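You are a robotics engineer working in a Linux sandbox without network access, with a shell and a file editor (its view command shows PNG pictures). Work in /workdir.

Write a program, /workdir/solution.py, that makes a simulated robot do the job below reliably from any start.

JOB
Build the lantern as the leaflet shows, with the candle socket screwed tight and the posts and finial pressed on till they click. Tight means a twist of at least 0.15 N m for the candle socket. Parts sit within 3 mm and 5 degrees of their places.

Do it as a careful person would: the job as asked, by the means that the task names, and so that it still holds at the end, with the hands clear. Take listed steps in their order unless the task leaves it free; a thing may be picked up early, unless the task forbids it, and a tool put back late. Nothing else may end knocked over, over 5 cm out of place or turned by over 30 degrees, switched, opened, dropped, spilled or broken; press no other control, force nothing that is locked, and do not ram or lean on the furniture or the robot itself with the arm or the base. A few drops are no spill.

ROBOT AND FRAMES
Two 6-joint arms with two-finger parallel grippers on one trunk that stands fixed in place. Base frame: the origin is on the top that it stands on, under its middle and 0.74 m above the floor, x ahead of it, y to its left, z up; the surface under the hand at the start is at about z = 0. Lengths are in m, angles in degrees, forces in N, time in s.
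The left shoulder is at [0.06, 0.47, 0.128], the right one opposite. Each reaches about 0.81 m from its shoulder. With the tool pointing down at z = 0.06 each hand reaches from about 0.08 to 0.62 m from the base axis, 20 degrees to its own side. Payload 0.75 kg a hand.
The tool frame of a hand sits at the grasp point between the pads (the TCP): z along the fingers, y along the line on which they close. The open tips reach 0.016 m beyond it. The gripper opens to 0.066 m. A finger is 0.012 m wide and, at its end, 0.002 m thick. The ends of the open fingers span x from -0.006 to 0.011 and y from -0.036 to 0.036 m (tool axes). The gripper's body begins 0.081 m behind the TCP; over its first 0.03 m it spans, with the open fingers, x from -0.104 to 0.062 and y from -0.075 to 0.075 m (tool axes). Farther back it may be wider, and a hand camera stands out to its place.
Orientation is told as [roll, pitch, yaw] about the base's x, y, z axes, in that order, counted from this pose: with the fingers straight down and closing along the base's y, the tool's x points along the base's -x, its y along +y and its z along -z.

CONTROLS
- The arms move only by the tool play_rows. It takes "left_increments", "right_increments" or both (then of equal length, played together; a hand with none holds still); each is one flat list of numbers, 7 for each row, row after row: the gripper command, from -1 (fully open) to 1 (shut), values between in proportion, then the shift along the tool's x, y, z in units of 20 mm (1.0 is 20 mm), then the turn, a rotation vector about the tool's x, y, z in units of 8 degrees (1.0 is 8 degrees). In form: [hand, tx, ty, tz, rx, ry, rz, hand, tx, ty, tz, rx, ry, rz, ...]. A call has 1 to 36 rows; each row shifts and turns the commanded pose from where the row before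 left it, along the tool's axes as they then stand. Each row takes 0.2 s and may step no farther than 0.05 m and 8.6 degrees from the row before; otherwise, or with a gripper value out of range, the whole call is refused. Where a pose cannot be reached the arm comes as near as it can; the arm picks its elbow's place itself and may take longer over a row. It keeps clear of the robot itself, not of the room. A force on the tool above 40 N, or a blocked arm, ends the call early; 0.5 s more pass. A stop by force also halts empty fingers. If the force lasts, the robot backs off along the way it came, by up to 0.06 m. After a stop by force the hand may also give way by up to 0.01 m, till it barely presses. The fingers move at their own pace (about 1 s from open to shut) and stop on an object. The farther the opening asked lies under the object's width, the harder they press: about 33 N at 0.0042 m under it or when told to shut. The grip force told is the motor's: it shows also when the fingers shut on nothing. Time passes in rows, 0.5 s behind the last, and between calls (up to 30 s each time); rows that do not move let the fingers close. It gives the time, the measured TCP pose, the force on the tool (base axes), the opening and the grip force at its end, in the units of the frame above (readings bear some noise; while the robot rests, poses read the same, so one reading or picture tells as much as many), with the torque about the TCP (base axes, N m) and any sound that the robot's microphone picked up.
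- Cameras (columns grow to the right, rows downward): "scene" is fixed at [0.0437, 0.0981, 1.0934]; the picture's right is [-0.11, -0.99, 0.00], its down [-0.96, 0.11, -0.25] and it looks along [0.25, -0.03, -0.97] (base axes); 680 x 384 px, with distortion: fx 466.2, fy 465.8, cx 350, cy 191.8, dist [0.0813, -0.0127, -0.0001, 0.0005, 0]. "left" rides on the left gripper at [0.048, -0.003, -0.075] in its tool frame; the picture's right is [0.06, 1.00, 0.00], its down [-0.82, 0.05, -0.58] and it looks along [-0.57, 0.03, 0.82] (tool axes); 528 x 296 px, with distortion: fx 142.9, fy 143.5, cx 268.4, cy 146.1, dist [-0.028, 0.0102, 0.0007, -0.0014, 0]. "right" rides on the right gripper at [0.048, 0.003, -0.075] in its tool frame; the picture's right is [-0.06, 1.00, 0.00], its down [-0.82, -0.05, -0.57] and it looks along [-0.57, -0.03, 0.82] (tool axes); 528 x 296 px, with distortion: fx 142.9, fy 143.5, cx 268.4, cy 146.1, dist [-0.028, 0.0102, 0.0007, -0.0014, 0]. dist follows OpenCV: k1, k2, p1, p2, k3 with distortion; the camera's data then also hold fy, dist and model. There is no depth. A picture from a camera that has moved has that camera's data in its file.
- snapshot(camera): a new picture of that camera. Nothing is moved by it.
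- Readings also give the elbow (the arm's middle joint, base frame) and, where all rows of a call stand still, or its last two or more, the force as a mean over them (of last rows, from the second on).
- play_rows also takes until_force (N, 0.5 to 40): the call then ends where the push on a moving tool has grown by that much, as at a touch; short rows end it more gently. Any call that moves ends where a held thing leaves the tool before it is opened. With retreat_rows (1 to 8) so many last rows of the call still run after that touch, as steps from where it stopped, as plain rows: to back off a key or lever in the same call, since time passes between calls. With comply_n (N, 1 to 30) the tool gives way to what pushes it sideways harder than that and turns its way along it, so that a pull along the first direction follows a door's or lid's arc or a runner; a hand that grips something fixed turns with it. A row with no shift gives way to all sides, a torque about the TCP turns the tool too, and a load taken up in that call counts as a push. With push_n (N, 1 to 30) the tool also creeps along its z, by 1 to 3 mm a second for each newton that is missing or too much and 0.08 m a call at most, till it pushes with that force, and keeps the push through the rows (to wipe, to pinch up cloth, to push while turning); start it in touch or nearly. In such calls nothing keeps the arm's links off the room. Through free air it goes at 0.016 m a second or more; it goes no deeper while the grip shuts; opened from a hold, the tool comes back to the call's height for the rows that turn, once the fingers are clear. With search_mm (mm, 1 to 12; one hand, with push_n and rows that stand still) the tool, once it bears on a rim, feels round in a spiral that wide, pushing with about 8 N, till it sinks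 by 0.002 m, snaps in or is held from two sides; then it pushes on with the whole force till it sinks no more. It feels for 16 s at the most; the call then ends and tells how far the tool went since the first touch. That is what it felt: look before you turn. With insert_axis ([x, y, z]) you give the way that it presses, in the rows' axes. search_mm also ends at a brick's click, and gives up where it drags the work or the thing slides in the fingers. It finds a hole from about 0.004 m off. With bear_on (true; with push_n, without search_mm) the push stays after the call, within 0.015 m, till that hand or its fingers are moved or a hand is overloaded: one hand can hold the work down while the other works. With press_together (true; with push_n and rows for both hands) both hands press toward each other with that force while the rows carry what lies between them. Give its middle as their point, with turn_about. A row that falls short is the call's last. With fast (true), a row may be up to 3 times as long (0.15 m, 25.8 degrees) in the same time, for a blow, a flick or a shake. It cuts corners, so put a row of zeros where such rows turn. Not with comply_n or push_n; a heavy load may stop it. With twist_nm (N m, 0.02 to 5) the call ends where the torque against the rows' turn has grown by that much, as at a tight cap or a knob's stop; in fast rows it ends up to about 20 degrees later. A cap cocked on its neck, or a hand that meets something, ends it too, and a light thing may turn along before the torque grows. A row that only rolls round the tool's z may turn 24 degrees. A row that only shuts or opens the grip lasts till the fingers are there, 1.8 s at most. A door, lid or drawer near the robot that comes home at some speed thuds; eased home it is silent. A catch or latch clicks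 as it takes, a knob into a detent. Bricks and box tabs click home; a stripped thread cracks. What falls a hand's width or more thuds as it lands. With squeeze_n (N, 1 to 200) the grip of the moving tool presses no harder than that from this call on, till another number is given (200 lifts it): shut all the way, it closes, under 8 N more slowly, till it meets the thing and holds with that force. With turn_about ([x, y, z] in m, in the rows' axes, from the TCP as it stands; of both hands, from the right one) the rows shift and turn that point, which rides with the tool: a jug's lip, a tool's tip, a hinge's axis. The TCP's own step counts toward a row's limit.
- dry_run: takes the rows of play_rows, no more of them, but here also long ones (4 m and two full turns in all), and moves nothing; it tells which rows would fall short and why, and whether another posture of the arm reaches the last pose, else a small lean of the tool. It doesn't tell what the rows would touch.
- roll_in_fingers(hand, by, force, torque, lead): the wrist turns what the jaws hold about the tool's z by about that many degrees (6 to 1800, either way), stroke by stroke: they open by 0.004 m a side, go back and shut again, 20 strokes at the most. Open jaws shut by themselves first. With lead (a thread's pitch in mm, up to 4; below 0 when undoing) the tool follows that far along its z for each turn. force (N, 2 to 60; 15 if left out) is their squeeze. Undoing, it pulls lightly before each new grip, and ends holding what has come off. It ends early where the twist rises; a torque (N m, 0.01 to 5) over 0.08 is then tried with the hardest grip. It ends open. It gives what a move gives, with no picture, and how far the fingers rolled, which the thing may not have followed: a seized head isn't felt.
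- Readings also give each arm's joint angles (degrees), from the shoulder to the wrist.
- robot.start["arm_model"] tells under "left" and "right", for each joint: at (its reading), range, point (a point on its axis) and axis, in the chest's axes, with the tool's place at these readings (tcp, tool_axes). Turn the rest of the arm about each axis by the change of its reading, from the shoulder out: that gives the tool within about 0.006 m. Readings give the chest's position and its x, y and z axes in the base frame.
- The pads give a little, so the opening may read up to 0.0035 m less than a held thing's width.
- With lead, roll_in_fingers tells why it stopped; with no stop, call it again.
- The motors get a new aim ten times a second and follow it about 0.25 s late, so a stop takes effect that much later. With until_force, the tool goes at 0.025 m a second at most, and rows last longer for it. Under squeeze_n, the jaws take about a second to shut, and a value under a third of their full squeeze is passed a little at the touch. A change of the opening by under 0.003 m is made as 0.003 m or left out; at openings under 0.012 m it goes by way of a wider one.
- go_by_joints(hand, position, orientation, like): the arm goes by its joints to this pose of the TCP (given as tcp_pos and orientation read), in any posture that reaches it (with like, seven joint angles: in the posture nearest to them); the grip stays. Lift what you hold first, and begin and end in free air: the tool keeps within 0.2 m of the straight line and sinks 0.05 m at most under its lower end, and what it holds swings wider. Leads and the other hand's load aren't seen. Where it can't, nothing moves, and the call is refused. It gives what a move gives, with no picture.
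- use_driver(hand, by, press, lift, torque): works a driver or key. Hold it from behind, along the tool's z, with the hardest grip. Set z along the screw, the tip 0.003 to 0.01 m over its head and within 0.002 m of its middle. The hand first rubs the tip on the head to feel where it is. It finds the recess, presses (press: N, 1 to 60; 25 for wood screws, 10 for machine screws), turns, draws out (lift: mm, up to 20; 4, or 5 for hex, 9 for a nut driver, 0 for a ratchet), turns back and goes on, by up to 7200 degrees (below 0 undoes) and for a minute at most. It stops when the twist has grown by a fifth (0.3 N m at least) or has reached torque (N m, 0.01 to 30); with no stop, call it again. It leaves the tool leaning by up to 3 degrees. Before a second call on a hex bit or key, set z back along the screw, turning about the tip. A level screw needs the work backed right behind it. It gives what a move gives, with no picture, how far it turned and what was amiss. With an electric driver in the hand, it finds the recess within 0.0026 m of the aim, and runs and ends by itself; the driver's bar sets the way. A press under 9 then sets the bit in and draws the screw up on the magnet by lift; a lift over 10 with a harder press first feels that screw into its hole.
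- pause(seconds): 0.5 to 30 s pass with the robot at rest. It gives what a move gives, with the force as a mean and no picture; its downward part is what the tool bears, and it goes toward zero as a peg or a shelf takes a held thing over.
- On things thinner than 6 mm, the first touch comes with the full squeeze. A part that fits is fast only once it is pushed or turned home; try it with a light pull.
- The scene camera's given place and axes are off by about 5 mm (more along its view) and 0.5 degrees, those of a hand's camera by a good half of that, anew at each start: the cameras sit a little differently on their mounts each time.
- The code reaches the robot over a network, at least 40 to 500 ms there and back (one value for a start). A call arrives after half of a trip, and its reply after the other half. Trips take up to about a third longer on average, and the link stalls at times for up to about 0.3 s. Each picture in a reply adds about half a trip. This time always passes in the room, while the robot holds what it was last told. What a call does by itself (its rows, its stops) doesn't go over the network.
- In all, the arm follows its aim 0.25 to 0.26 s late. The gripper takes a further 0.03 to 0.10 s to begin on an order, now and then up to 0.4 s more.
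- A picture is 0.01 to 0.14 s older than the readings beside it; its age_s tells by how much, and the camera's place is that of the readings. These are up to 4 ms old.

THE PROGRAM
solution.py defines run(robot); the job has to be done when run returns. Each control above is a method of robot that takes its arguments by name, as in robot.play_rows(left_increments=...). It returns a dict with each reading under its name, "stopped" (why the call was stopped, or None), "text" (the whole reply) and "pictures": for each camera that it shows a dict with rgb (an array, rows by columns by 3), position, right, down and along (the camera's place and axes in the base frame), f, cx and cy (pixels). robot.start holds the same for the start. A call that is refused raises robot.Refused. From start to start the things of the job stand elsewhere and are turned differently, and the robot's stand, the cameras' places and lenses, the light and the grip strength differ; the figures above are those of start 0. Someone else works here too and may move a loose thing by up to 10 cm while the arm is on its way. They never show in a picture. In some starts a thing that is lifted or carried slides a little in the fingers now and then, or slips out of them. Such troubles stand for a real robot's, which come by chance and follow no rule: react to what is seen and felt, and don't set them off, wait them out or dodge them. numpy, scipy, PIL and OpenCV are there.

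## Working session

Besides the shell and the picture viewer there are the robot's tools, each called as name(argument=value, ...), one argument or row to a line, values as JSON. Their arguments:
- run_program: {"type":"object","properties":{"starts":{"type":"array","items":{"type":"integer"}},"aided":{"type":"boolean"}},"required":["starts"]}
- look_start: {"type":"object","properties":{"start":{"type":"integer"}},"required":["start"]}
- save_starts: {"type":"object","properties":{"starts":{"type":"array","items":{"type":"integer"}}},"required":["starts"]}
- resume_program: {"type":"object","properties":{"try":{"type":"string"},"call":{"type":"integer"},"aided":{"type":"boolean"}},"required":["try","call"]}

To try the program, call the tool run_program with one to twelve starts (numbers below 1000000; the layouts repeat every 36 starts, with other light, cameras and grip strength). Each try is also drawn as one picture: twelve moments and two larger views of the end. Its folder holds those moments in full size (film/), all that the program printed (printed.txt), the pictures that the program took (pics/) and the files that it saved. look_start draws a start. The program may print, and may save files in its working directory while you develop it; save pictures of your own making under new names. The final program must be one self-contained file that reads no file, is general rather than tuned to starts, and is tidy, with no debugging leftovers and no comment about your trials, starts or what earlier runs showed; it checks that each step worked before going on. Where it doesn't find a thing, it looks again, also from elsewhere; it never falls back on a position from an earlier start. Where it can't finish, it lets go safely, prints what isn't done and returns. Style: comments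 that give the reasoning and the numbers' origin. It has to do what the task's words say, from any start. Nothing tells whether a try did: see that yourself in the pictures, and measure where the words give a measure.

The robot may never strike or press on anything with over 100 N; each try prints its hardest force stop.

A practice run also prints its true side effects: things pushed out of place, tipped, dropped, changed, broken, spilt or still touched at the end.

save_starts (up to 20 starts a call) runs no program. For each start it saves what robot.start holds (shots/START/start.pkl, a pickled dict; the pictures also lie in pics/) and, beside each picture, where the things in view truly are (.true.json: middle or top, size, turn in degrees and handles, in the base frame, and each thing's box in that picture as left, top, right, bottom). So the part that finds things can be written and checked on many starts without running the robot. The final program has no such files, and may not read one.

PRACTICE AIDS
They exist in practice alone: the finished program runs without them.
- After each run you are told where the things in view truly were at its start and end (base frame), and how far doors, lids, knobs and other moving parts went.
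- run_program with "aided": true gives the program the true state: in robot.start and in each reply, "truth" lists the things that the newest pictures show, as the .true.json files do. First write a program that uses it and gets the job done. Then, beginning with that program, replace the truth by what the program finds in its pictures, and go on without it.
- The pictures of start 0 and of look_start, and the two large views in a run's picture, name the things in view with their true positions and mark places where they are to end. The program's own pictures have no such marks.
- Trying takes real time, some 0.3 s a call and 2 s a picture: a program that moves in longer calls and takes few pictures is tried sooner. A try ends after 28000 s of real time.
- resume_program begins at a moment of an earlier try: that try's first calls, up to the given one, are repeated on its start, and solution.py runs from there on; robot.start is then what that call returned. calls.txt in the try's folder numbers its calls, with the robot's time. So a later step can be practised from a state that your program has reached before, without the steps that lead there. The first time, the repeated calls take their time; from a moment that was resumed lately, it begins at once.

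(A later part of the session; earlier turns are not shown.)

```bash
cd /workdir; cat src/70_job.py | sed -n 1,520p
```

```text
# ---------------------------------------------------------------------------------- the job

TRIES = 7               # for each step
SEATED = 4.5 * MM       # a part that is farther from its place stands on a rim: the least stroke is 12 mm
ENTRY = 16 * MM         # so far down, a pane is past the funnels at the grooves' tops, which are 8 mm long
AWKWARD = 6             # a plan's cost from which a change of grip on the table is weighed
# Where lining up by eye has failed twice, the places round the aim are tried, in mm.
DODGES = ((0, 0), (0, 0), (1.5, 0), (-1.5, 0), (0, 1.5), (0, -1.5))
TWIST = 0.2             # N m beyond the wrist's friction; the task asks for 0.15


def tipped(degrees, height, middle=0):
    """A part's pose when tipped over about a point of its axis, so many mm up, that lies at a height."""
    return pose((0, 0, height * MM), turn(1, degrees * DEG)) @ pose((0, 0, -middle * MM))


class Job:
    def __init__(self, robot):
        self.world = world = World(robot.start)
        upright, square, anyhow = (np.eye(4), 0), (np.eye(4), 90 * DEG), 360 * DEG
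        self.base = world.add("base", base_shape(), square)
        self.dish = world.add("dish", dish_shape(), upright, turned=True, wobble=1.5)
        self.socket = world.add("socket", socket_shape(), (tipped(90, 14.4, 19), anyhow), upright,
                                falls=[(tipped(74, 13.8, 19), anyhow), (tipped(180, 38.5), 0)], turned=True)
        self.candle = world.add("candle", candle_shape(), upright, (tipped(90, 9.8, 28), anyhow), turned=True)
        self.frame = world.add("frame", frame_shape(), square, wobble=1.5)
        self.roof = world.add("roof", roof_shape(), square, turned=True, wobble=0.7)
        self.finial = world.add("finial", finial_shape(), (tipped(82, 13, 17), anyhow), upright,
                                falls=[(tipped(110, 14, 17), anyhow)], turned=True, wobble=1.5)
        self.holder = world.add("holder", holder_shape(), (np.eye(4), 180 * DEG), rough=1)
        self.rack = world.add("rack", rack_shape(), (np.eye(4), anyhow), rough=1)
        self.shelves = world.add("shelves", shelves_shape(), upright, rough=FURNITURE)
        self.leaflet = world.add("leaflet", leaflet_shape(), (tipped(30, 0), 0), rough=FURNITURE)
        # A post that is lost may stay on its foot or lie, on the table or on its holder, or lean from one to the other.
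        perches = ([(tipped(0, 14 + level), 90 * DEG) for level in (0, 24)]
                   + [(tipped(angle, height, 65), anyhow) for angle, height in ((90, 35.6), (82, 21), (98, 21))])
        self.posts = [world.add(f"post {count + 1}", post_shape(), (tipped(90, 11.6, 65), anyhow),
                                falls=perches, slender=True) for count in range(4)]
        self.panes = {colour: world.add(colour + " pane", pane_shape(colour), slender=True) for colour in PANES}
        # Both lean a little in their slots, and may stand off their middles.
        for post, slot in zip(self.posts, POST_SLOTS):
            world.put(post, pose((slot, 0, 24 * MM)), doubt(0.6, 0.5, 1, 0.3), self.holder)
        for pane, slot in zip(self.panes.values(), PANE_SLOTS):
            world.put(pane, pose((0, slot, 8 * MM)), doubt(1, 1, 0.5, 0.3) * (1.5, 0.6, 1, 1.3, 0.2, 1), self.rack)
        self.arms = Arms(robot, world)
        self.eyes = Eyes(world, self.arms, self.base, [self.base, self.rack, self.holder, self.frame, self.roof,
                                                       self.finial, self.socket, self.dish, self.candle])
        self.held = None        # the handling and the grip of the part that is in a hand
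        self.ends = []          # where that part came from and where it goes, as (carrier, pose) pairs
        self.pressed = None     # the part that was last pressed home
        self.trusted = set()    # things that seemed gone in this step, and were then found in their places
        self.sides = {}         # each pane's place

    # ------------------------------------------------------------------------------ taking

    def expect(self, body, shares):
        """Raises Missing if a thing should have shown in some views and did not."""
        shares = [share for share in shares if share is not None]
        if shares and not seen(max(shares)) and body not in self.trusted:
            raise Missing(body)

    def holds(self, hand, how):
        """The pads give by up to 3.5 mm, but less on something thin."""
        return max(how.width - 4.5 * MM, 0.35 * how.width) < self.world.width[hand] < how.width + 2 * MM

    def approach(self, part, how, hand, grip):
        """Brings the open fingers round a part."""
        world, arms, eyes = self.world, self.arms, self.eyes
        arms.grip(hand, how.opening)
        arms.travel(hand, raised(world.pose(part) @ grip, STANDOFF), world.pose(part) @ grip)
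        axis = world.pose(part)[:3, 2]
        shares = eyes.look([hand], self.base, part.root, part, anew=part if axis[2] < 0.5 else None)
        self.expect(part.root, [shares.get(part.root), shares.get(part)])
        if axis @ world.pose(part)[:3, 2] < np.cos(15 * DEG):
            raise Trouble(f"the {part.name} lies otherwise than it seemed")
        arms.settle(hand, raised(world.pose(part) @ grip, STANDOFF), 1.5 * MM)
        if arms.sink(hand, world.pose(part) @ grip, 8 * MM) > 6 * MM:
            raise Missing(part, "does not let the fingers down round it")
        eyes.look([hand], part)

    def take(self, part, how, plan):
        world, arms, hand, stand = self.world, self.arms, plan.hand, part.root
        self.approach(part, how, hand, plan.grip)
        arms.grip(hand, 0, squeeze_n=how.squeeze)
        if not self.holds(hand, how):
            raise Missing(part, f"is not between the fingers, which shut to {world.width[hand] / MM:.0f} mm")
        self.held, self.ends = (how, plan.grip), [(part.parent, part.local)]
        self.pressed, arms.clicked = None, False
        world.clasp(part, hand, plan.grip)
        if stand is part:
            self.draw_out(part)
        else:
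            world.loosen(stand, 2 * stand.give)     # it may be dragged along a little
        arms.rise(hand, how.stroke + HOVER if stand is self.base else how.lift)
        # A wide part that has swivelled between the pads would hit what it is meant to pass over.
        if part.large and (self.eyes.look([hand], part)[part] or 1) < 0.7 * MATCH:
            self.put_back(part)
            raise Trouble(f"the {part.name} hung askew in the fingers")

    def draw_out(self, part):
        """Draws a held part back, just over the table, until it is 12 mm clear of the shelves above it."""
        world, hand, marks = self.world, part.parent, self.eyes.marks(part)
        shelves, start = [(self.shelves.shape, world.pose(self.shelves))], world.pose(hand)
        back = 0
        while gaps_to(shelves, marks - (back, 0, 0), 0.02).min() <= 12 * MM:
            back += 5 * MM
        if back:
            self.ends = [(None, pose((-back, 0, 0)) @ self.ends[0][1])]
            for shift in ((0, 0, 12 * MM), (-back, 0, 12 * MM)):
                self.arms.free(self.arms.slide(hand, pose(shift) @ start))

    # ------------------------------------------------------------------------------ placing

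    def watch(self, part, stops):
        """Has the idle hand look at the foot of a held part. The holding hand's camera judges
        distance poorly, so a view across its own is best."""
        world, idle = self.world, OTHER[part.parent]
        marks = load_balls(part.shape, stops[1] @ part.local)[:, :3]
        marks = marks[marks[:, 2] < marks[:, 2].min() + 0.04]
        _, tool = lookout(world, idle, marks, stops, heading(stops[0][:3, 1]) + np.pi / 2)
        if tool is not None and miss(world.pose(idle), tool)[0] > 12 * MM:
            self.arms.opening[idle] = OPEN
            with contextlib.suppress(NoWay):
                self.arms.visit(idle, tool)

    def cameras(self, part, hand, carrier):
        """Who looks at a part being placed. From aside, the dish mirrors too much to be measured."""
        return [hand] if carrier is None or part is self.dish else [OTHER[hand], hand]

    def inspect(self, part, hand, carrier):
        """Looks at a part and at what it goes on."""
        root = carrier.root if carrier else self.base
        shares = self.eyes.look(self.cameras(part, hand, carrier), root, carrier, part)
        if carrier:
            self.expect(root, [shares.get(root), shares.get(carrier)])

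    def slid(self, part, how, goal):
        """Tells whether a held part was seen to have moved so far in the fingers that the arm has to
        find a new way for it. If the fingers now touch down first, it may be let go a little higher."""
        grip = inverse(part.local)
        if np.less(miss(self.held[1], grip), (6 * MM, 4 * DEG)).all():
            return False
        self.held = self.held[0], grip
        if not np.isfinite(placing(self.world, part.parent, part, how, grip[None], [(0, raised(goal, SEATED))])).all():
            raise Trouble(f"the {part.name} has slid in the fingers")
        return True

    def line_up(self, part, how, carrier, place):
        """Brings a held part to just over its place, by eye, until a look asks for no more than a
        small move. Returns the tool's pose as a function of the part's height over that place."""
        world, arms, hand = self.world, self.arms, part.parent

        def tool(height):
            return raised(world.pose(carrier) @ place, height) @ inverse(part.local)

        def hover():
            arms.travel(hand, tool(how.stroke + HOVER), tool(0))
            if len(self.cameras(part, hand, carrier)) > 1:
                self.watch(part, [tool(0), tool(how.stroke), tool(STANDOFF)])
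            world.loosen(part, part.give)

        hover()
        for _ in range(4):
            self.inspect(part, hand, carrier)
            if self.slid(part, how, world.pose(carrier) @ place):
                hover()
                continue
            close = self.astray(part, carrier, raised(place, how.stroke + 4 * MM)) < 4 * MM
            arms.settle(hand, tool(how.stroke + 4 * MM), (0.9 if close else 2) * MM, part.local[:3, 3])
            if close or carrier is None:
                break
        return tool

    def astray(self, part, carrier, place):
        """How far a part is from a place: at its middle, or in height at any corner."""
        corners = part.shape.corners
        off = carry(self.world.pose(part), corners) - carry(self.world.pose(carrier) @ place, corners)
        return max(np.linalg.norm(off.mean(axis=0)), np.abs(off[:, 2]).max())

    def lower(self, part, how, carrier, place):
        """Lines a held part up and lowers it; tells whether it went in. The arm is soft and stops at a
        touch, so landing on a rim does no harm. But a pane may swivel on a rim instead of stopping
        the arm, so it halts for a look once it should be in the grooves."""
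        world, arms, hand = self.world, self.arms, part.parent
        tool = self.line_up(part, how, carrier, place)
        # Half of its way in, a part is past the rim, and finds the rest when let go or pressed.
        enough = min(how.stroke / 2, 8 * MM) if carrier else 2 * SEATED
        heights = (how.stroke - ENTRY, 0) if how.stroke > 2 * ENTRY else (0,)
        for height, goal in [(height, tool(height - 2 * MM)) for height in heights]:
            short = arms.sink(hand, goal, 3 * MM if len(heights) == 1 else 5 * MM) - 2 * MM
            if not self.holds(hand, how):
                raise Trouble(f"the {part.name} has slipped out")
            world.loosen(part, part.give)       # the touch may have shifted both
            world.loosen(self.base, 1.5 * self.base.give)
            # A slender part that went straight down all its way is in; others may be down on one side only.
            straight = np.hypot(*(world.pose(hand) - goal)[:2, 3]) < SEATED
            sure = carrier is None or (part.slender and not height and straight)
            if short < enough and not (sure or arms.clicked):
                self.inspect(part, hand, carrier)
                short = self.astray(part, carrier, raised(place, height))
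            if short >= enough and not arms.clicked:
                arms.rise(hand, tool(how.stroke + HOVER)[2, 3] - world.pose(hand)[2, 3])
                return False
        return True

    def set_down(self, part, how, carrier, place):
        self.ends.append((carrier, place))
        if not any(self.lower(part, how, carrier, pose(np.append(dodge, 0) * MM) @ place) for dodge in DODGES):
            raise Trouble(f"the {part.name} does not go into its place")

    def click(self, part, hand):
        """Presses a part straight down, harder and harder, until it is heard to click, or the opening
        tells that the fingers have slid along it. No push fit takes more than 30 N."""
        world, arms, width = self.world, self.arms, self.world.width[hand]
        for force in (10, 15, 20, 25, 30):
            if not arms.clicked and abs(world.width[hand] - width) < 2 * MM:
                arms.press(hand, world.pose(part)[:3, 3], force)
        arms.press(hand, np.zeros(3), 0)
        world.loosen(self.base, self.base.give)
        self.pressed = part

    def press_from_above(self, part):
        """Presses a part that stands in its place with the fingertips on its top, where they cannot slide."""
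        how = FINIAL_TOP if part is self.finial else POST_TOP
        grips, goal = np.array([grip for _, grip in how.grips]), [(0, self.world.pose(part))]
        costs = {hand: placing(self.world, hand, part, how, grips, goal)[0] for hand in HANDS}
        hand = min(HANDS, key=lambda hand: costs[hand].min())
        if np.isfinite(costs[hand].min()):
            self.approach(part, how, hand, grips[costs[hand].argmin()])
            self.click(part, hand)
            self.arms.rise(hand, STANDOFF)
        if not self.arms.clicked:
            print(f"  the {part.name} is in its place and was pressed hard, but no click was heard")

    def centre_roof(self, hand):
        """The play of the frame and that of the roof add up to nearly 3 mm, and pressing takes it all up
        to one side. The finial, once it is on, is a handle by which to slide the roof to the middle."""
        world = self.world
        for body in (self.frame, self.roof):
            world.loosen(body, body.give)
        if seen(self.eyes.look([OTHER[hand], hand], self.base, self.frame, self.roof)[self.roof]):
            off = np.clip((world.pose(self.base) - world.pose(self.roof))[:3, 3] * (1, 1, 0), -2.5 * MM, 2.5 * MM)
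            goal = pose(off) @ world.pose(hand)
            for _ in range(4):
                if np.hypot(*(goal - world.pose(hand))[:2, 3]) > 1.1 * MM:
                    self.arms.slide(hand, goal)

    def let_go(self, part, carrier, place):
        world, arms, hand, how = self.world, self.arms, part.parent, self.held[0]
        world.put(part, place, doubt(1, 1, 1) if carrier else doubt(3, 0.05, 3, 0.3), carrier)
        arms.grip(hand, how.opening)
        self.held = None
        arms.rise(hand, STANDOFF)

    def put_back(self, part):
        """Returns a held part to where it came from, or at least lets go of it on something."""
        world, hand, how, (carrier, place) = self.world, part.parent, self.held[0], self.ends[0]
        try:
            self.set_down(part, how._replace(stroke=0.7 * how.lift), carrier, place)
        except Trouble:
            if not self.holds(hand, how):
                raise
            self.arms.sink(hand, raised(world.pose(hand), -world.pose(part)[2, 3] - 0.02), 5 * MM)
            carrier, place = None, world.pose(part)
        self.let_go(part, carrier, place)

    # ------------------------------------------------------------------------------ carrying

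    def relay(self, part, how, goals, direct):
        """Sets a part down on the table, turned or stood up, if that makes its way easier than the
        direct one. Tells whether it did."""
        stations = [(station, period) for spot in free_spots(self.world, part) for rest, period in part.rests
                    for _, station in turned(pose(spot) @ rest, np.arange(0, max(period - DEG, DEG), 30 * DEG))]
        onward = choose(self.world, part, how, goals, [station for station, _ in stations]) if stations else []
        ends = [end for plan, (station, period) in zip(onward, stations) if plan.hand
                for end in turned(station, np.arange(0, 359 * DEG, period) if period else ALL_ROUND, plan.cost + 3)]
        ways = [way._replace(stroke=5 * MM) for way in (how, *how.others) if ends]
        ways += [snug(way) for way in ways if direct.hand is None]
        plan, how = min([(direct, None)] + [(choose(self.world, part, way, ends)[0], way) for way in ways],
                        key=lambda option: option[0].cost)
        if how is None:
            return False
        self.take(part, how, plan)
        self.set_down(part, how, None, ends[plan.goal][1])
        self.let_go(part, None, ends[plan.goal][1])
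        self.expect(part, [self.eyes.look([plan.hand], self.base, part)[part]])
        return True

    def bring(self, part, how, carrier, places):
        """Takes a part and lowers it into the easiest of its (cost, pose) places; returns that pose."""
        world = self.world

        def goals(height=0):
            return [(cost, raised(world.pose(carrier) @ place, height)) for cost, place in places]

        if part.parent not in HANDS:
            self.eyes.check_table()
            plan = choose(world, part, how, goals())[0]
            if plan.cost > AWKWARD and self.relay(part, how, goals(), plan):
                plan = choose(world, part, how, goals())[0]
            if plan.hand is None:
                raise Missing(part, "seems to lie where no grip takes it to its place")
            self.take(part, how, plan)
        self.eyes.check_table()
        costs = np.min([placing(world, part.parent, part, how, self.held[1][None], goals(height))[:, 0]
                        for height in (0, SEATED)], axis=0)
        if not np.isfinite(costs.min()):
            self.put_back(part)
            raise Trouble(f"the {part.name} can no longer be placed with that grip")
        self.set_down(part, how, carrier, places[costs.argmin()][1])
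        return places[costs.argmin()][1]

    def sits(self, part, carrier, places):
        return part.parent is carrier and min(self.astray(part, carrier, place) for _, place in places) < SEATED

    def check_seat(self, part, cameras, place, places):
        """Looks whether a part that was let go has stayed in its place. One view can misjudge that,
        and to take a part off again is a risk of its own, so all views have to speak against it."""
        carrier, shares = part.parent, []
        for camera in cameras:
            self.world.put(part, place, part.give, carrier)
            shares.append(self.eyes.look([camera], carrier.root, carrier, part)[part])
            if seen(shares[-1]) and self.sits(part, carrier, places):
                return
        self.expect(part, shares)
        if not self.sits(part, carrier, places):
            raise Missing(part, f"seems to sit {self.astray(part, carrier, place) / MM:.0f} mm off its place")

    def fit(self, part, how, carrier, places):
        if not self.sits(part, carrier, places):
            place = self.bring(part, how, carrier, places)
            cameras = self.cameras(part, part.parent, carrier)
            self.let_go(part, carrier, place)
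            self.check_seat(part, cameras, place, places)

    def press_on(self, part, how, carrier, places):
        """Fits a part that clicks. The click shows that it is home, and from then on it cannot move.
        A click between two calls goes unheard, so it is enough if the part is seen in its place and
        then bears the hardest push from above: to pull at it would lift the whole lantern."""
        if not (self.pressed is part and self.sits(part, carrier, places)):
            place = self.bring(part, how, carrier, places)
            cameras = self.cameras(part, part.parent, carrier)
            self.click(part, part.parent)
            if carrier is self.roof:
                self.centre_roof(part.parent)
            self.let_go(part, carrier, place)
            if not self.arms.clicked:
                self.check_seat(part, cameras, place, places)
        if not self.arms.clicked:
            self.press_from_above(part)
        self.fix(part, carrier, min((place for _, place in places), key=lambda place: sum(miss(part.local, place))))

    def fix(self, part, carrier, place):
        part.fast = True
        self.world.put(part, place, np.zeros(6), carrier)

    # ------------------------------------------------------------------------------ the steps

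    def survey(self):
        """What is missed may be missed because of a false match, so then all is done anew."""
        try:
            self.eyes.survey(self.leaflet, self.shelves)
        except Missing as missing:
            raise Trouble(missing) from None

    def sweep(self):
        """The hand that can turn the socket farthest in one stroke, its first grip, and that angle."""
        world, strokes = self.world, []
        for hand in HANDS:
            costs = taking(world, hand, SCREWING, [world.pose(self.socket)])[0]
            tools = np.array([world.pose(self.socket) @ grip for _, grip in SCREWING.grips])
            order = np.argsort(SENSE[hand] * world.joints_for(hand, tools)[:, 5])
            for first, steps in itertools.product(range(len(order)), range(3, 16)):
                if first + steps < len(order):
                    worst = costs[order[first:first + steps + 1]].max()
                    strokes.append((worst + len(order) / steps, hand, order[first], steps))
        cost, hand, first, steps = min(strokes)
        if not np.isfinite(cost):
            raise Trouble("there is no room to turn the socket")
        return hand, SCREWING.grips[first][1], steps * ALL_ROUND[1]

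    def screw(self):
        """Turns the socket clockwise, stroke by stroke, until it resists a fast twist and then a slow one.
        The thread has three turns; a stop before that may be the wrist's friction, and has to recur."""
        world, arms = self.world, self.arms
        hand, grip, stroke = self.sweep()
        arms.park(OTHER[hand])
        self.approach(self.socket, SCREWING, hand, grip)
        first, turns, stops = world.joints[hand][5], 0, 0
        while turns < 6:
            arms.grip(hand, 0, squeeze_n=SCREWING.squeeze)
            if not self.holds(hand, SCREWING):
                raise Missing(self.socket, "is not between the fingers")
            tight = (arms.roll(hand, stroke, 7 * DEG, twist_nm=TWIST)["stopped"]
                     and arms.roll(hand, 14 * DEG, 2 * DEG, twist_nm=TWIST)["stopped"])
            turns += abs(world.joints[hand][5] - first) / (360 * DEG)
            if not self.holds(hand, SCREWING):
                raise Missing(self.socket, "has left the fingers")
            arms.grip(hand, SCREWING.opening)
            stops = stops + 1 if tight else 0
            if stops > (0 if turns > 2.7 else 2):
                arms.rise(hand, STANDOFF)
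                return
            arms.free(arms.roll(hand, SENSE[hand] * (first - arms.aim[hand][5]), 20 * DEG))
        raise Trouble("the socket turns without getting tight")

    def fit_socket(self):
        self.fit(self.socket, SOCKET, self.base, turned(SOCKET_START, ALL_ROUND))
        self.screw()
        self.fix(self.socket, self.base, SOCKET_PLACE)
        self.world.loosen(self.base, 2 * self.base.give)

    def fit_candle(self):
        if self.candle.parent is None and self.candle.local[2, 2] < 0.5:
            self.eyes.find_wick(self.candle)
        self.fit(self.candle, CANDLE, self.socket, turned(CANDLE_PLACE, ALL_ROUND))

    def fit_post(self):
        """The hole that is hardest to reach goes first, as each post takes some room from the next."""
        world, base = self.world, self.world.pose(self.base)
        filled = [post.local for post in self.posts if post.fast]
        holes = [hole for hole in POST_PLACES if all(miss(place, hole)[0] > 0.01 for place in filled)]
        loose = [post for post in self.posts if not post.fast]
        loose = [post for post in loose if post.parent is not self.holder] or loose
        hardest, post = holes[0], loose[0]
        if post.parent not in HANDS:
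            costs = np.array([[choose(world, post, POST, turned(base @ hole, SQUARE))[0].cost for post in loose]
                              for hole in holes])
            row = np.minimum(costs.min(axis=1), 20).argmax()
            hardest, post = holes[row], loose[costs[row].argmin()]
        places = [place for hole in holes for place in turned(hole, SQUARE, 0 if hole is hardest else AWKWARD)]
        self.press_on(post, POST, self.base, places)

    def pane_cost(self, colour, place):
        goals = turned(self.world.pose(self.base) @ place, SQUARE[::2])
        return min(choose(self.world, self.panes[colour], PANE, goals)[0].cost, 30)

    def fit_panes(self, pair):
        """The base is alike on all sides, so the red pane may go on whichever suits the arms best; a
        tie goes to the one that faces the robot. The leaflet leaves the order within a pair free."""
        if not self.sides:
            costs = {colour: [self.pane_cost(colour, place) for place in PANE_PLACES] for colour in PANES}
            front = min(range(4), key=lambda side: 10 * (self.world.pose(self.base) @ PANE_PLACES[side])[0, 3] + sum(
                costs[colour][(side + count) % 4] for count, colour in enumerate(PANES_ROUND)))
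            self.sides = {colour: PANE_PLACES[(front + count) % 4] for count, colour in enumerate(PANES_ROUND)}
        if all(self.panes[colour].parent is self.rack for colour in pair):
            first, second = (self.pane_cost(colour, self.sides[colour]) for colour in pair)
            pair = pair[::-1] if first > second + 4 else pair
        for colour in sorted(pair, key=lambda colour: self.panes[colour].parent is self.rack):
            self.fit(self.panes[colour], PANE, self.base, turned(self.sides[colour], SQUARE[::2]))

    def steps(self):
        """The leaflet's steps, in its order."""
        do = functools.partial
        return [("finding the parts", self.survey),
                ("the drip dish", do(self.fit, self.dish, DISH, self.base, turned(DISH_PLACE, ALL_ROUND))),
                ("the socket, screwed tight", self.fit_socket),
                ("the candle", self.fit_candle),
                *[(f"the {nth} post", self.fit_post) for nth in ("first", "second", "third", "fourth")],
                ("the green and blue panes", do(self.fit_panes, PANES[:2])),
                ("the red and yellow panes", do(self.fit_panes, PANES[2:])),
                ("the top frame", do(self.fit, self.frame, FRAME, self.base, turned(FRAME_PLACE, SQUARE))),
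                ("the roof", do(self.fit, self.roof, ROOF, self.frame, turned(ROOF_PLACE, SQUARE))),
                ("the finial", do(self.press_on, self.finial, FINIAL, self.roof, turned(FINIAL_PLACE, ALL_ROUND)))]

    # ------------------------------------------------------------------------------ trouble

    def trace(self, part):
        """A part that has left the fingers is taken to have fallen straight down, until a look tells
        better. A slender one may have stayed on its feet, and the arms must not knock it over."""
        world, hung = self.world, self.world.pose(part)
        if part.slender:
            world.put(part, raised(hung, 24 * MM - self.eyes.marks(part)[:, 2].min()), ASKEW)
        else:
            world.put(part, pose(hung[:3, 3] * (1, 1, 0)) @ part.rests[0][0], doubt(5, 0.05, 5, 0.3))
        for carrier, place in self.ends:
            if np.hypot(*(world.pose(carrier) @ place - hung)[:2, 3]) < 0.01:
                world.put(part, place, doubt(1, 0.05, 1, 0.3) if carrier or not part.slender else ASKEW, carrier)
        self.eyes.upset.add(part)

    def free_hands(self):
        """Gets both hands up and clear, with their load if they still have it. Returns a part that
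        one has lost."""
        world, arms, lost = self.world, self.arms, None
        for hand in HANDS:
            part = world.load(hand)
            if part and arms.clicked:
                self.pressed = part
                self.let_go(part, *self.ends[-1])
            elif part and not self.holds(hand, self.held[0]):
                self.trace(part)
                lost, self.held = part, None
            if not world.load(hand) and arms.opening[hand] == 0:
                arms.grip(hand, min(world.width[hand] + 14 * MM, OPEN))
            arms.rise(hand)
        return lost

    def recover(self, trouble, regrip):
        missing = self.free_hands() or getattr(trouble, "body", None)
        self.eyes.check_table()
        if missing in self.trusted and self.eyes.doubtful(missing):
            self.trusted.remove(missing)
            self.eyes.find_better(missing)
        elif missing:
            before = self.world.pose(missing) if missing.known else None
            self.eyes.find(missing)
            if before is not None and miss(before, self.world.pose(missing))[0] < 8 * MM:
                self.trusted.add(missing)
        elif regrip and self.held:
            self.put_back(self.world.load("left") or self.world.load("right"))

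    def attempt(self, step):
        """Tries a step a few times; after every second failure a held part is gripped anew."""
        trouble, self.trusted = None, set()
        for count in range(TRIES):
            try:
                if trouble:
                    self.recover(trouble, regrip=count % 2 == 0)
                step()
                return True
```

```bash
cd /workdir; sed -n 520,545p src/70_job.py; cat runs/036_start389/printed.txt | cut -c1-200 | tail -30; cat seg.py; python3 seg.py 036_389 'SLID frame' 1 70 25 | cut -c1-230
```

```text
                return True
            except Exception as latest:     # whatever went wrong, the hands are freed before anything else
                print(f"  {latest}")
                if isinstance(latest, Lost) and isinstance(trouble, Lost):
                    break
                trouble = latest
        return False

    def finish(self):
        """Leaves nothing in the hands, and the hands clear of the work."""
            self.free_hands()
            if self.held:
                self.put_back(self.world.load("left") or self.world.load("right"))
        for hand in HANDS:
            with contextlib.suppress(Trouble):
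                self.arms.park(hand)


def run(robot):
    job = Job(robot)
    steps = job.steps()
    while steps and job.attempt(steps[0][1]):
        print("Done:", steps.pop(0)[0])
    job.finish()
    print("Not done: " + "; ".join(name for name, _ in steps) if steps else "The lantern is built.")
# python3 seg.py RUN_START regex nth nlines back
import sys,re
r,s=sys.argv[1].split('_');L=open('runs/%s_start%s/log.txt'%(r,s)).read().splitlines();out=[]
for l in L:
    if l.startswith('     err') and out: out[-1]+=' '+l.strip()
    else: out.append(l)
i=[k for k,l in enumerate(out) if re.search(sys.argv[2],l)][int(sys.argv[3])]-int(sys.argv[5])
for l in out[max(i,0):i+int(sys.argv[4])]: print(re.sub(' +',' ',l.strip()).replace("{'until_force': 10}",'UF').replace('force on tool changed by as much as was asked','touch')[:190])
TAKE frame right lean 35 cost 2.1
#400 t789 r r3 F[0 2 4] w45.9
#401 t794 r r23 F[2 2 3] w45.9 err [2.9 1.8 -2.8]mm [1.0 0.4 -0.2]d
look131 r frame:0.95(0.4 0.1d)E[1.4 3.1 -0.3]
#403 t796 r r5 F[0 1 3] w45.9
#404 t797 r r5 F[1 0 4] w45.9
#405 t799 r r5 F[0 1 3] w45.9
#406 t802 r r8 UF F[1 1 4] w45.9 err [2.7 0.3 0.5]mm [0.2 0.0 -0.0]d
short 0.5
look132 r frame:0.79(0.3 0.1d)E[1.4 2.9 -0.3]
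#408 t803 r r3 {'squeeze_n': 200} F[-1 0 4] w31.3
#409 t804 r r3 F[-1 0 -7] w31.3 err [2.1 0.7 -1.5]mm [-0.2 0.3 -0.1]d
#410 t806 r r4 F[ 8 4 -5] w31.3 err [1.6 1.1 -0.2]mm [-0.1 0.1 -0.4]d
#411 t809 r r12 F[ 0 0 -7] w31.3 err [0.2 -0.7 -1.6]mm [-0.0 0.4 -0.5]d
look133 r frame:0.49(0.0 0.0d)E[1.5 2.3 -0.0]
SET frame on base lean 35
#414 t817 r r26 F[ 9 16 2] w31.3 err [0.1 0.5 -10.8]mm [-1.6 -0.1 -0.0]d
#415 t826 l r36 F[ 0 -1 4] w66.0
#416 t827 l r3 F[-1 -1 3] w66.0
look135 lr base:0.82(0.2 0.0d)E[0.3 1.6 -0.1] frame:0.79(21.5 17.1d)E[0.1 -15.5 -15.5]
SLID frame [3.8 -5.6 3.6]mm [-1.1 13.3 10.8]d
#419 t835 r r8 F[ 8 12 2] w31.3 err [-0.9 -1.6 -0.3]mm [0.0 0.2 0.2]d
#420 t844 l r36 F[-10 4 -2] w66.0
#421 t845 l r2 F[1 0 4] w66.0
look137 lr base:0.63(0.2 0.0d)E[0.2 1.4 -0.1] frame:0.70(17.1 13.9d)E[10.2 -11.8 -0.1]
SLID frame [2.0 -4.4 -1.7]mm [0.4 -12.9 -5.1]d
#424 t858 r r19 F[ 5 7 -1] w31.3 err [1.4 1.0 1.8]mm [-0.1 -0.0 -0.1]d
look139 lr base:0.66(0.1 0.0d)E[0.3 1.3 -0.1] frame:0.79(9.5 11.1d)E[7.4 -2.8 -0.3]
SLID frame [0.2 -3.0 0.2]mm [0.9 -1.4 -10.9]d
#427 t867 r r7 F[ 5 10 0] w31.3 err [0.5 0.7 -0.4]mm [0.1 -0.1 0.1]d
look141 lr base:0.67(0.2 0.0d)E[0.1 1.4 -0.1] frame:0.36(0.1 0.0d)E[7.8 -5.0 -0.0]
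astray 20.6 [-0.2 1.1 20.5]mm [0.1 -0.1 0.1]d
#430 t876 r r5 F[ -7 -12 -5] w31.3
#431 t878 r r8 UF F[-4 -7 -3] w31.3 row 7 (right hand): touch err [0.7 0.6 12.4]mm [0.5 -0.1 -0.2]d
#432 t879 r r6 F[ 1 3 14] w31.3 err [2.4 3.6 11.3]mm [2.4 -0.7 -0.5]d
#433 t881 r r6 F[3 6 4] w31.3
short 11.6
#434 t883 r r8 F[ -8 -14 -9] w31.3 err [1.7 0.3 -5.2]mm [0.3 0.1 -0.5]d
NOT IN frame
#435 t888 r r17 F[ 6 13 1] w31.3 err [0.9 -0.1 -7.9]mm [0.0 -0.3 -0.4]d
look143 lr base:0.62(0.2 0.0d)E[0.1 1.6 -0.1] frame:0.37(0.0 0.0d)E[7.0 -4.7 -0.9]
astray 14.2 [-0.0 -0.6 13.6]mm [-0.1 -0.3 -0.4]d
#438 t897 r r5 F[3 5 2] w31.3
look145 lr base:0.64(0.1 0.0d)E[0.1 1.5 -0.1] frame:0.68(18.1 18.3d)E[7.9 -22.0 6.2]
SLID frame [2.6 0.4 -6.6]mm [6.7 -2.3 16.9]d
#441 t909 r r18 F[ -6 -10 -7] w31.3 err [-1.0 -0.6 5.2]mm [0.3 -0.1 -0.2]d
look147 lr base:0.64(0.1 0.0d)E[0.1 1.6 -0.1] frame:0.71(16.1 22.4d)E[11.6 -7.6 22.1]
SLID frame [-0.9 5.9 -11.3]mm [-22.2 -1.9 -2.8]d
#444 t922 r r18 F[-2 -4 2] w31.3 err [5.4 -1.4 -5.1]mm [0.3 -0.2 -0.3]d
look149 lr base:0.52(0.0 0.0d)E[0.1 1.6 -0.1] frame:0.52(0.0 0.0d)E[12.4 -16.1 17.3]
the base is not where it was
TROUBLE the base is not where it was
FIND base {}
#448 t935 r r25 F[ 5 -1 3] w31.3
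#449 t939 l r18 F[ 0 -1 4] w66.0
TRUE MOVE base [ 3. -2. 0.] -2.0
look152 l base:0.69(3.5 2.2d)E[-0.4 1.1 -0.0] rack:0.92(0.2 0.4d)E[1.6 -0.0 -0.2] holder:0.91(0.4 0.1d)E[0.1 -1.6 0.1]
SET frame on base lean 51
#452 t946 r r26 F[-4 -3 -1] w31.3 err [-5.0 1.4 -2.4]mm [-0.7 0.2 0.5]d
#453 t951 l r21 F[2 0 4] w66.0
look154 lr base:0.59(0.2 0.1d)E[-0.1 1.0 -0.0] frame:0.16(0.0 0.0d)E[12.8 -16.7 16.4]
astray 18.4 [-6.3 2.3 16.9]mm [-0.8 0.4 0.7]d
#456 t959 r r5 F[ 2 -1 6] w31.3
#457 t960 r r5 F[ 5 4 10] w31.3
#458 t962 r r5 F[ -3 -10 10] w31.3
#459 t964 r r5 F[ 6 -2 16] w31.3
#460 t965 r r5 F[ 2 -4 18] w31.3
look156 lr base:0.58(0.1 0.0d)E[-0.1 0.9 -0.0] frame:0.08(0.0 0.0d)E[11.8 -16.1 14.6]
astray 11.7 [1.8 -0.9 10.1]mm [1.0 -0.2 -0.6]d
#463 t974 r r5 F[-2 -8 19] w31.3
```

View /workdir/runs/036_start389/film.png

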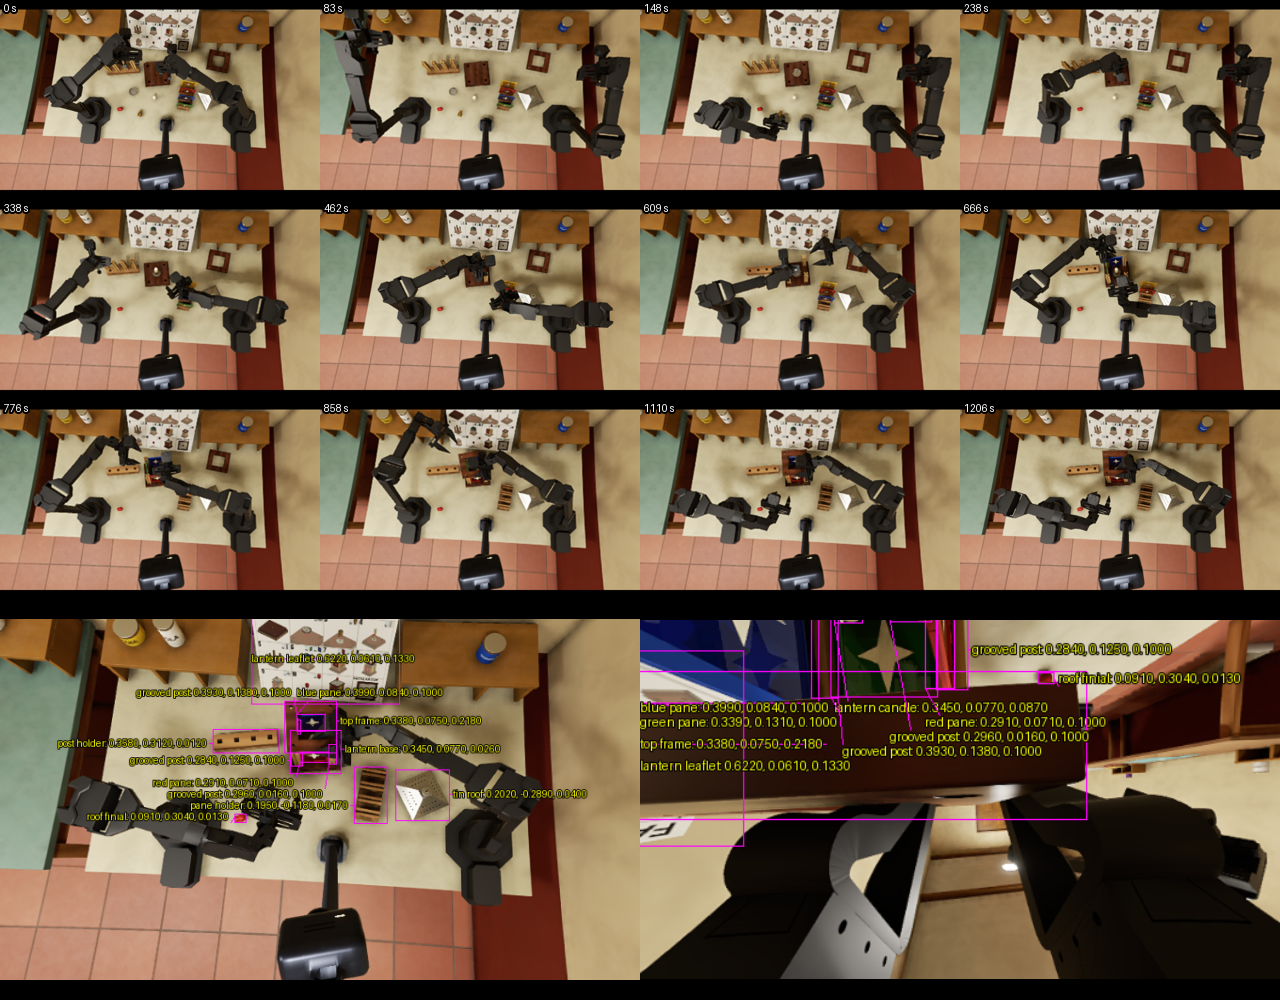

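```bash
cd /workdir; export OMP_NUM_THREADS=1 OPENBLAS_NUM_THREADS=1; cat lk.py; python3 lk.py 036_389 132,133,134,135 frame; grep -n "look13[1-5]" -A1 runs/036_start389/log.txt | cut -c1-250
```

```text
# python3 lk.py RUN n1,n2,... body1,body2 [box] [b]
from dev_env import *
exec(open('src/dev.py').read())
def load(run,n,after=False):
    class R:
        start=pickle.load(open(run+'/start.pkl','rb'));Refused=Exception
    job=Job(R);cam,data,S,T=pickle.load(open(run+'/looks/%03d.pkl'%n,'rb'))
    if after and os.path.exists(run+'/looks/%03d_after.pkl'%n): S=pickle.load(open(run+'/looks/%03d_after.pkl'%n,'rb'))
    restore(job,S);DEV['truth']=T;DEV['job']=job;return job,Picture(cam,data),T
def loadcp(run,i):
    class R:
        start=pickle.load(open(run+'/start.pkl','rb'));Refused=Exception
    job=Job(R);restore(job,pickle.load(open(run+'/cp_%d.pkl'%i,'rb')));return job
def rundir(x): return 'runs/%s_start%s'%tuple(x.split('_')) if '_' in x else sorted(_g.glob('runs/%s*'%x))[0]
def body(w,n): return next(b for k,b in w.bodies.items() if k.replace(' pane','').replace(' ','')==n)
import glob as _g
if __name__=='__main__':
    ims=[];box=int(sys.argv[4]) if len(sys.argv)>4 else 0
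    items=[x.split(':') if ':' in x else (sys.argv[1],x) for x in sys.argv[2].split(',')];N=len(items);cols=min(N,4 if N in(4,7,8) else 3)
    for r,n in items:
        job,pic,T=load(rundir(r),int(n),not(len(sys.argv)>5 and sys.argv[5]=='b'));w=job.world
        B=[body(w,b) for b in sys.argv[3].split(',') if b!='-']
        s=max(1,min(6,(1500//cols)//box)) if box else (2 if N<3 else 1)
        im=draw(w,pic,[b for b in B if b.known] if '-' not in sys.argv[3] else [],s=s,box=False,flip=False)
        if box:
            b=B[-1];c=pic.pixels(carry(inverse(w.camera(pic.camera)[0])@w.pose(b),b.shape.corners.mean(0)))
            x0,y0=np.clip(c-box/2,0,pic.size-box).astype(int);im=im[y0*s:(y0+box)*s,x0*s:(x0+box)*s]
        ims.append(im[::-1,::-1] if pic.camera!='scene' else im)
    mont(ims,'v/a.png',cols=cols if box else 1 if N<3 else 2,s=1,labels=[n for r,n in items])
574:  look131 r frame:0.95(0.4 0.1d)E[1.4 3.1 -0.3]
575-  #403 t796 r r5  F[0 1 3] w45.9  
--
581:  look132 r frame:0.79(0.3 0.1d)E[1.4 2.9 -0.3]
582-  #408 t803 r r3 {'squeeze_n': 200} F[-1  0  4] w31.3  
--
589:  look133 r frame:0.49(0.0 0.0d)E[1.5 2.3 -0.0]
590-SET frame on base lean 35
--
595:  look135 lr base:0.82(0.2 0.0d)E[0.3 1.6 -0.1] frame:0.79(21.5 17.1d)E[0.1 -15.5 -15.5]
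596-   SLID frame [3.8 -5.6 3.6]mm [-1.1 13.3 10.8]d
```

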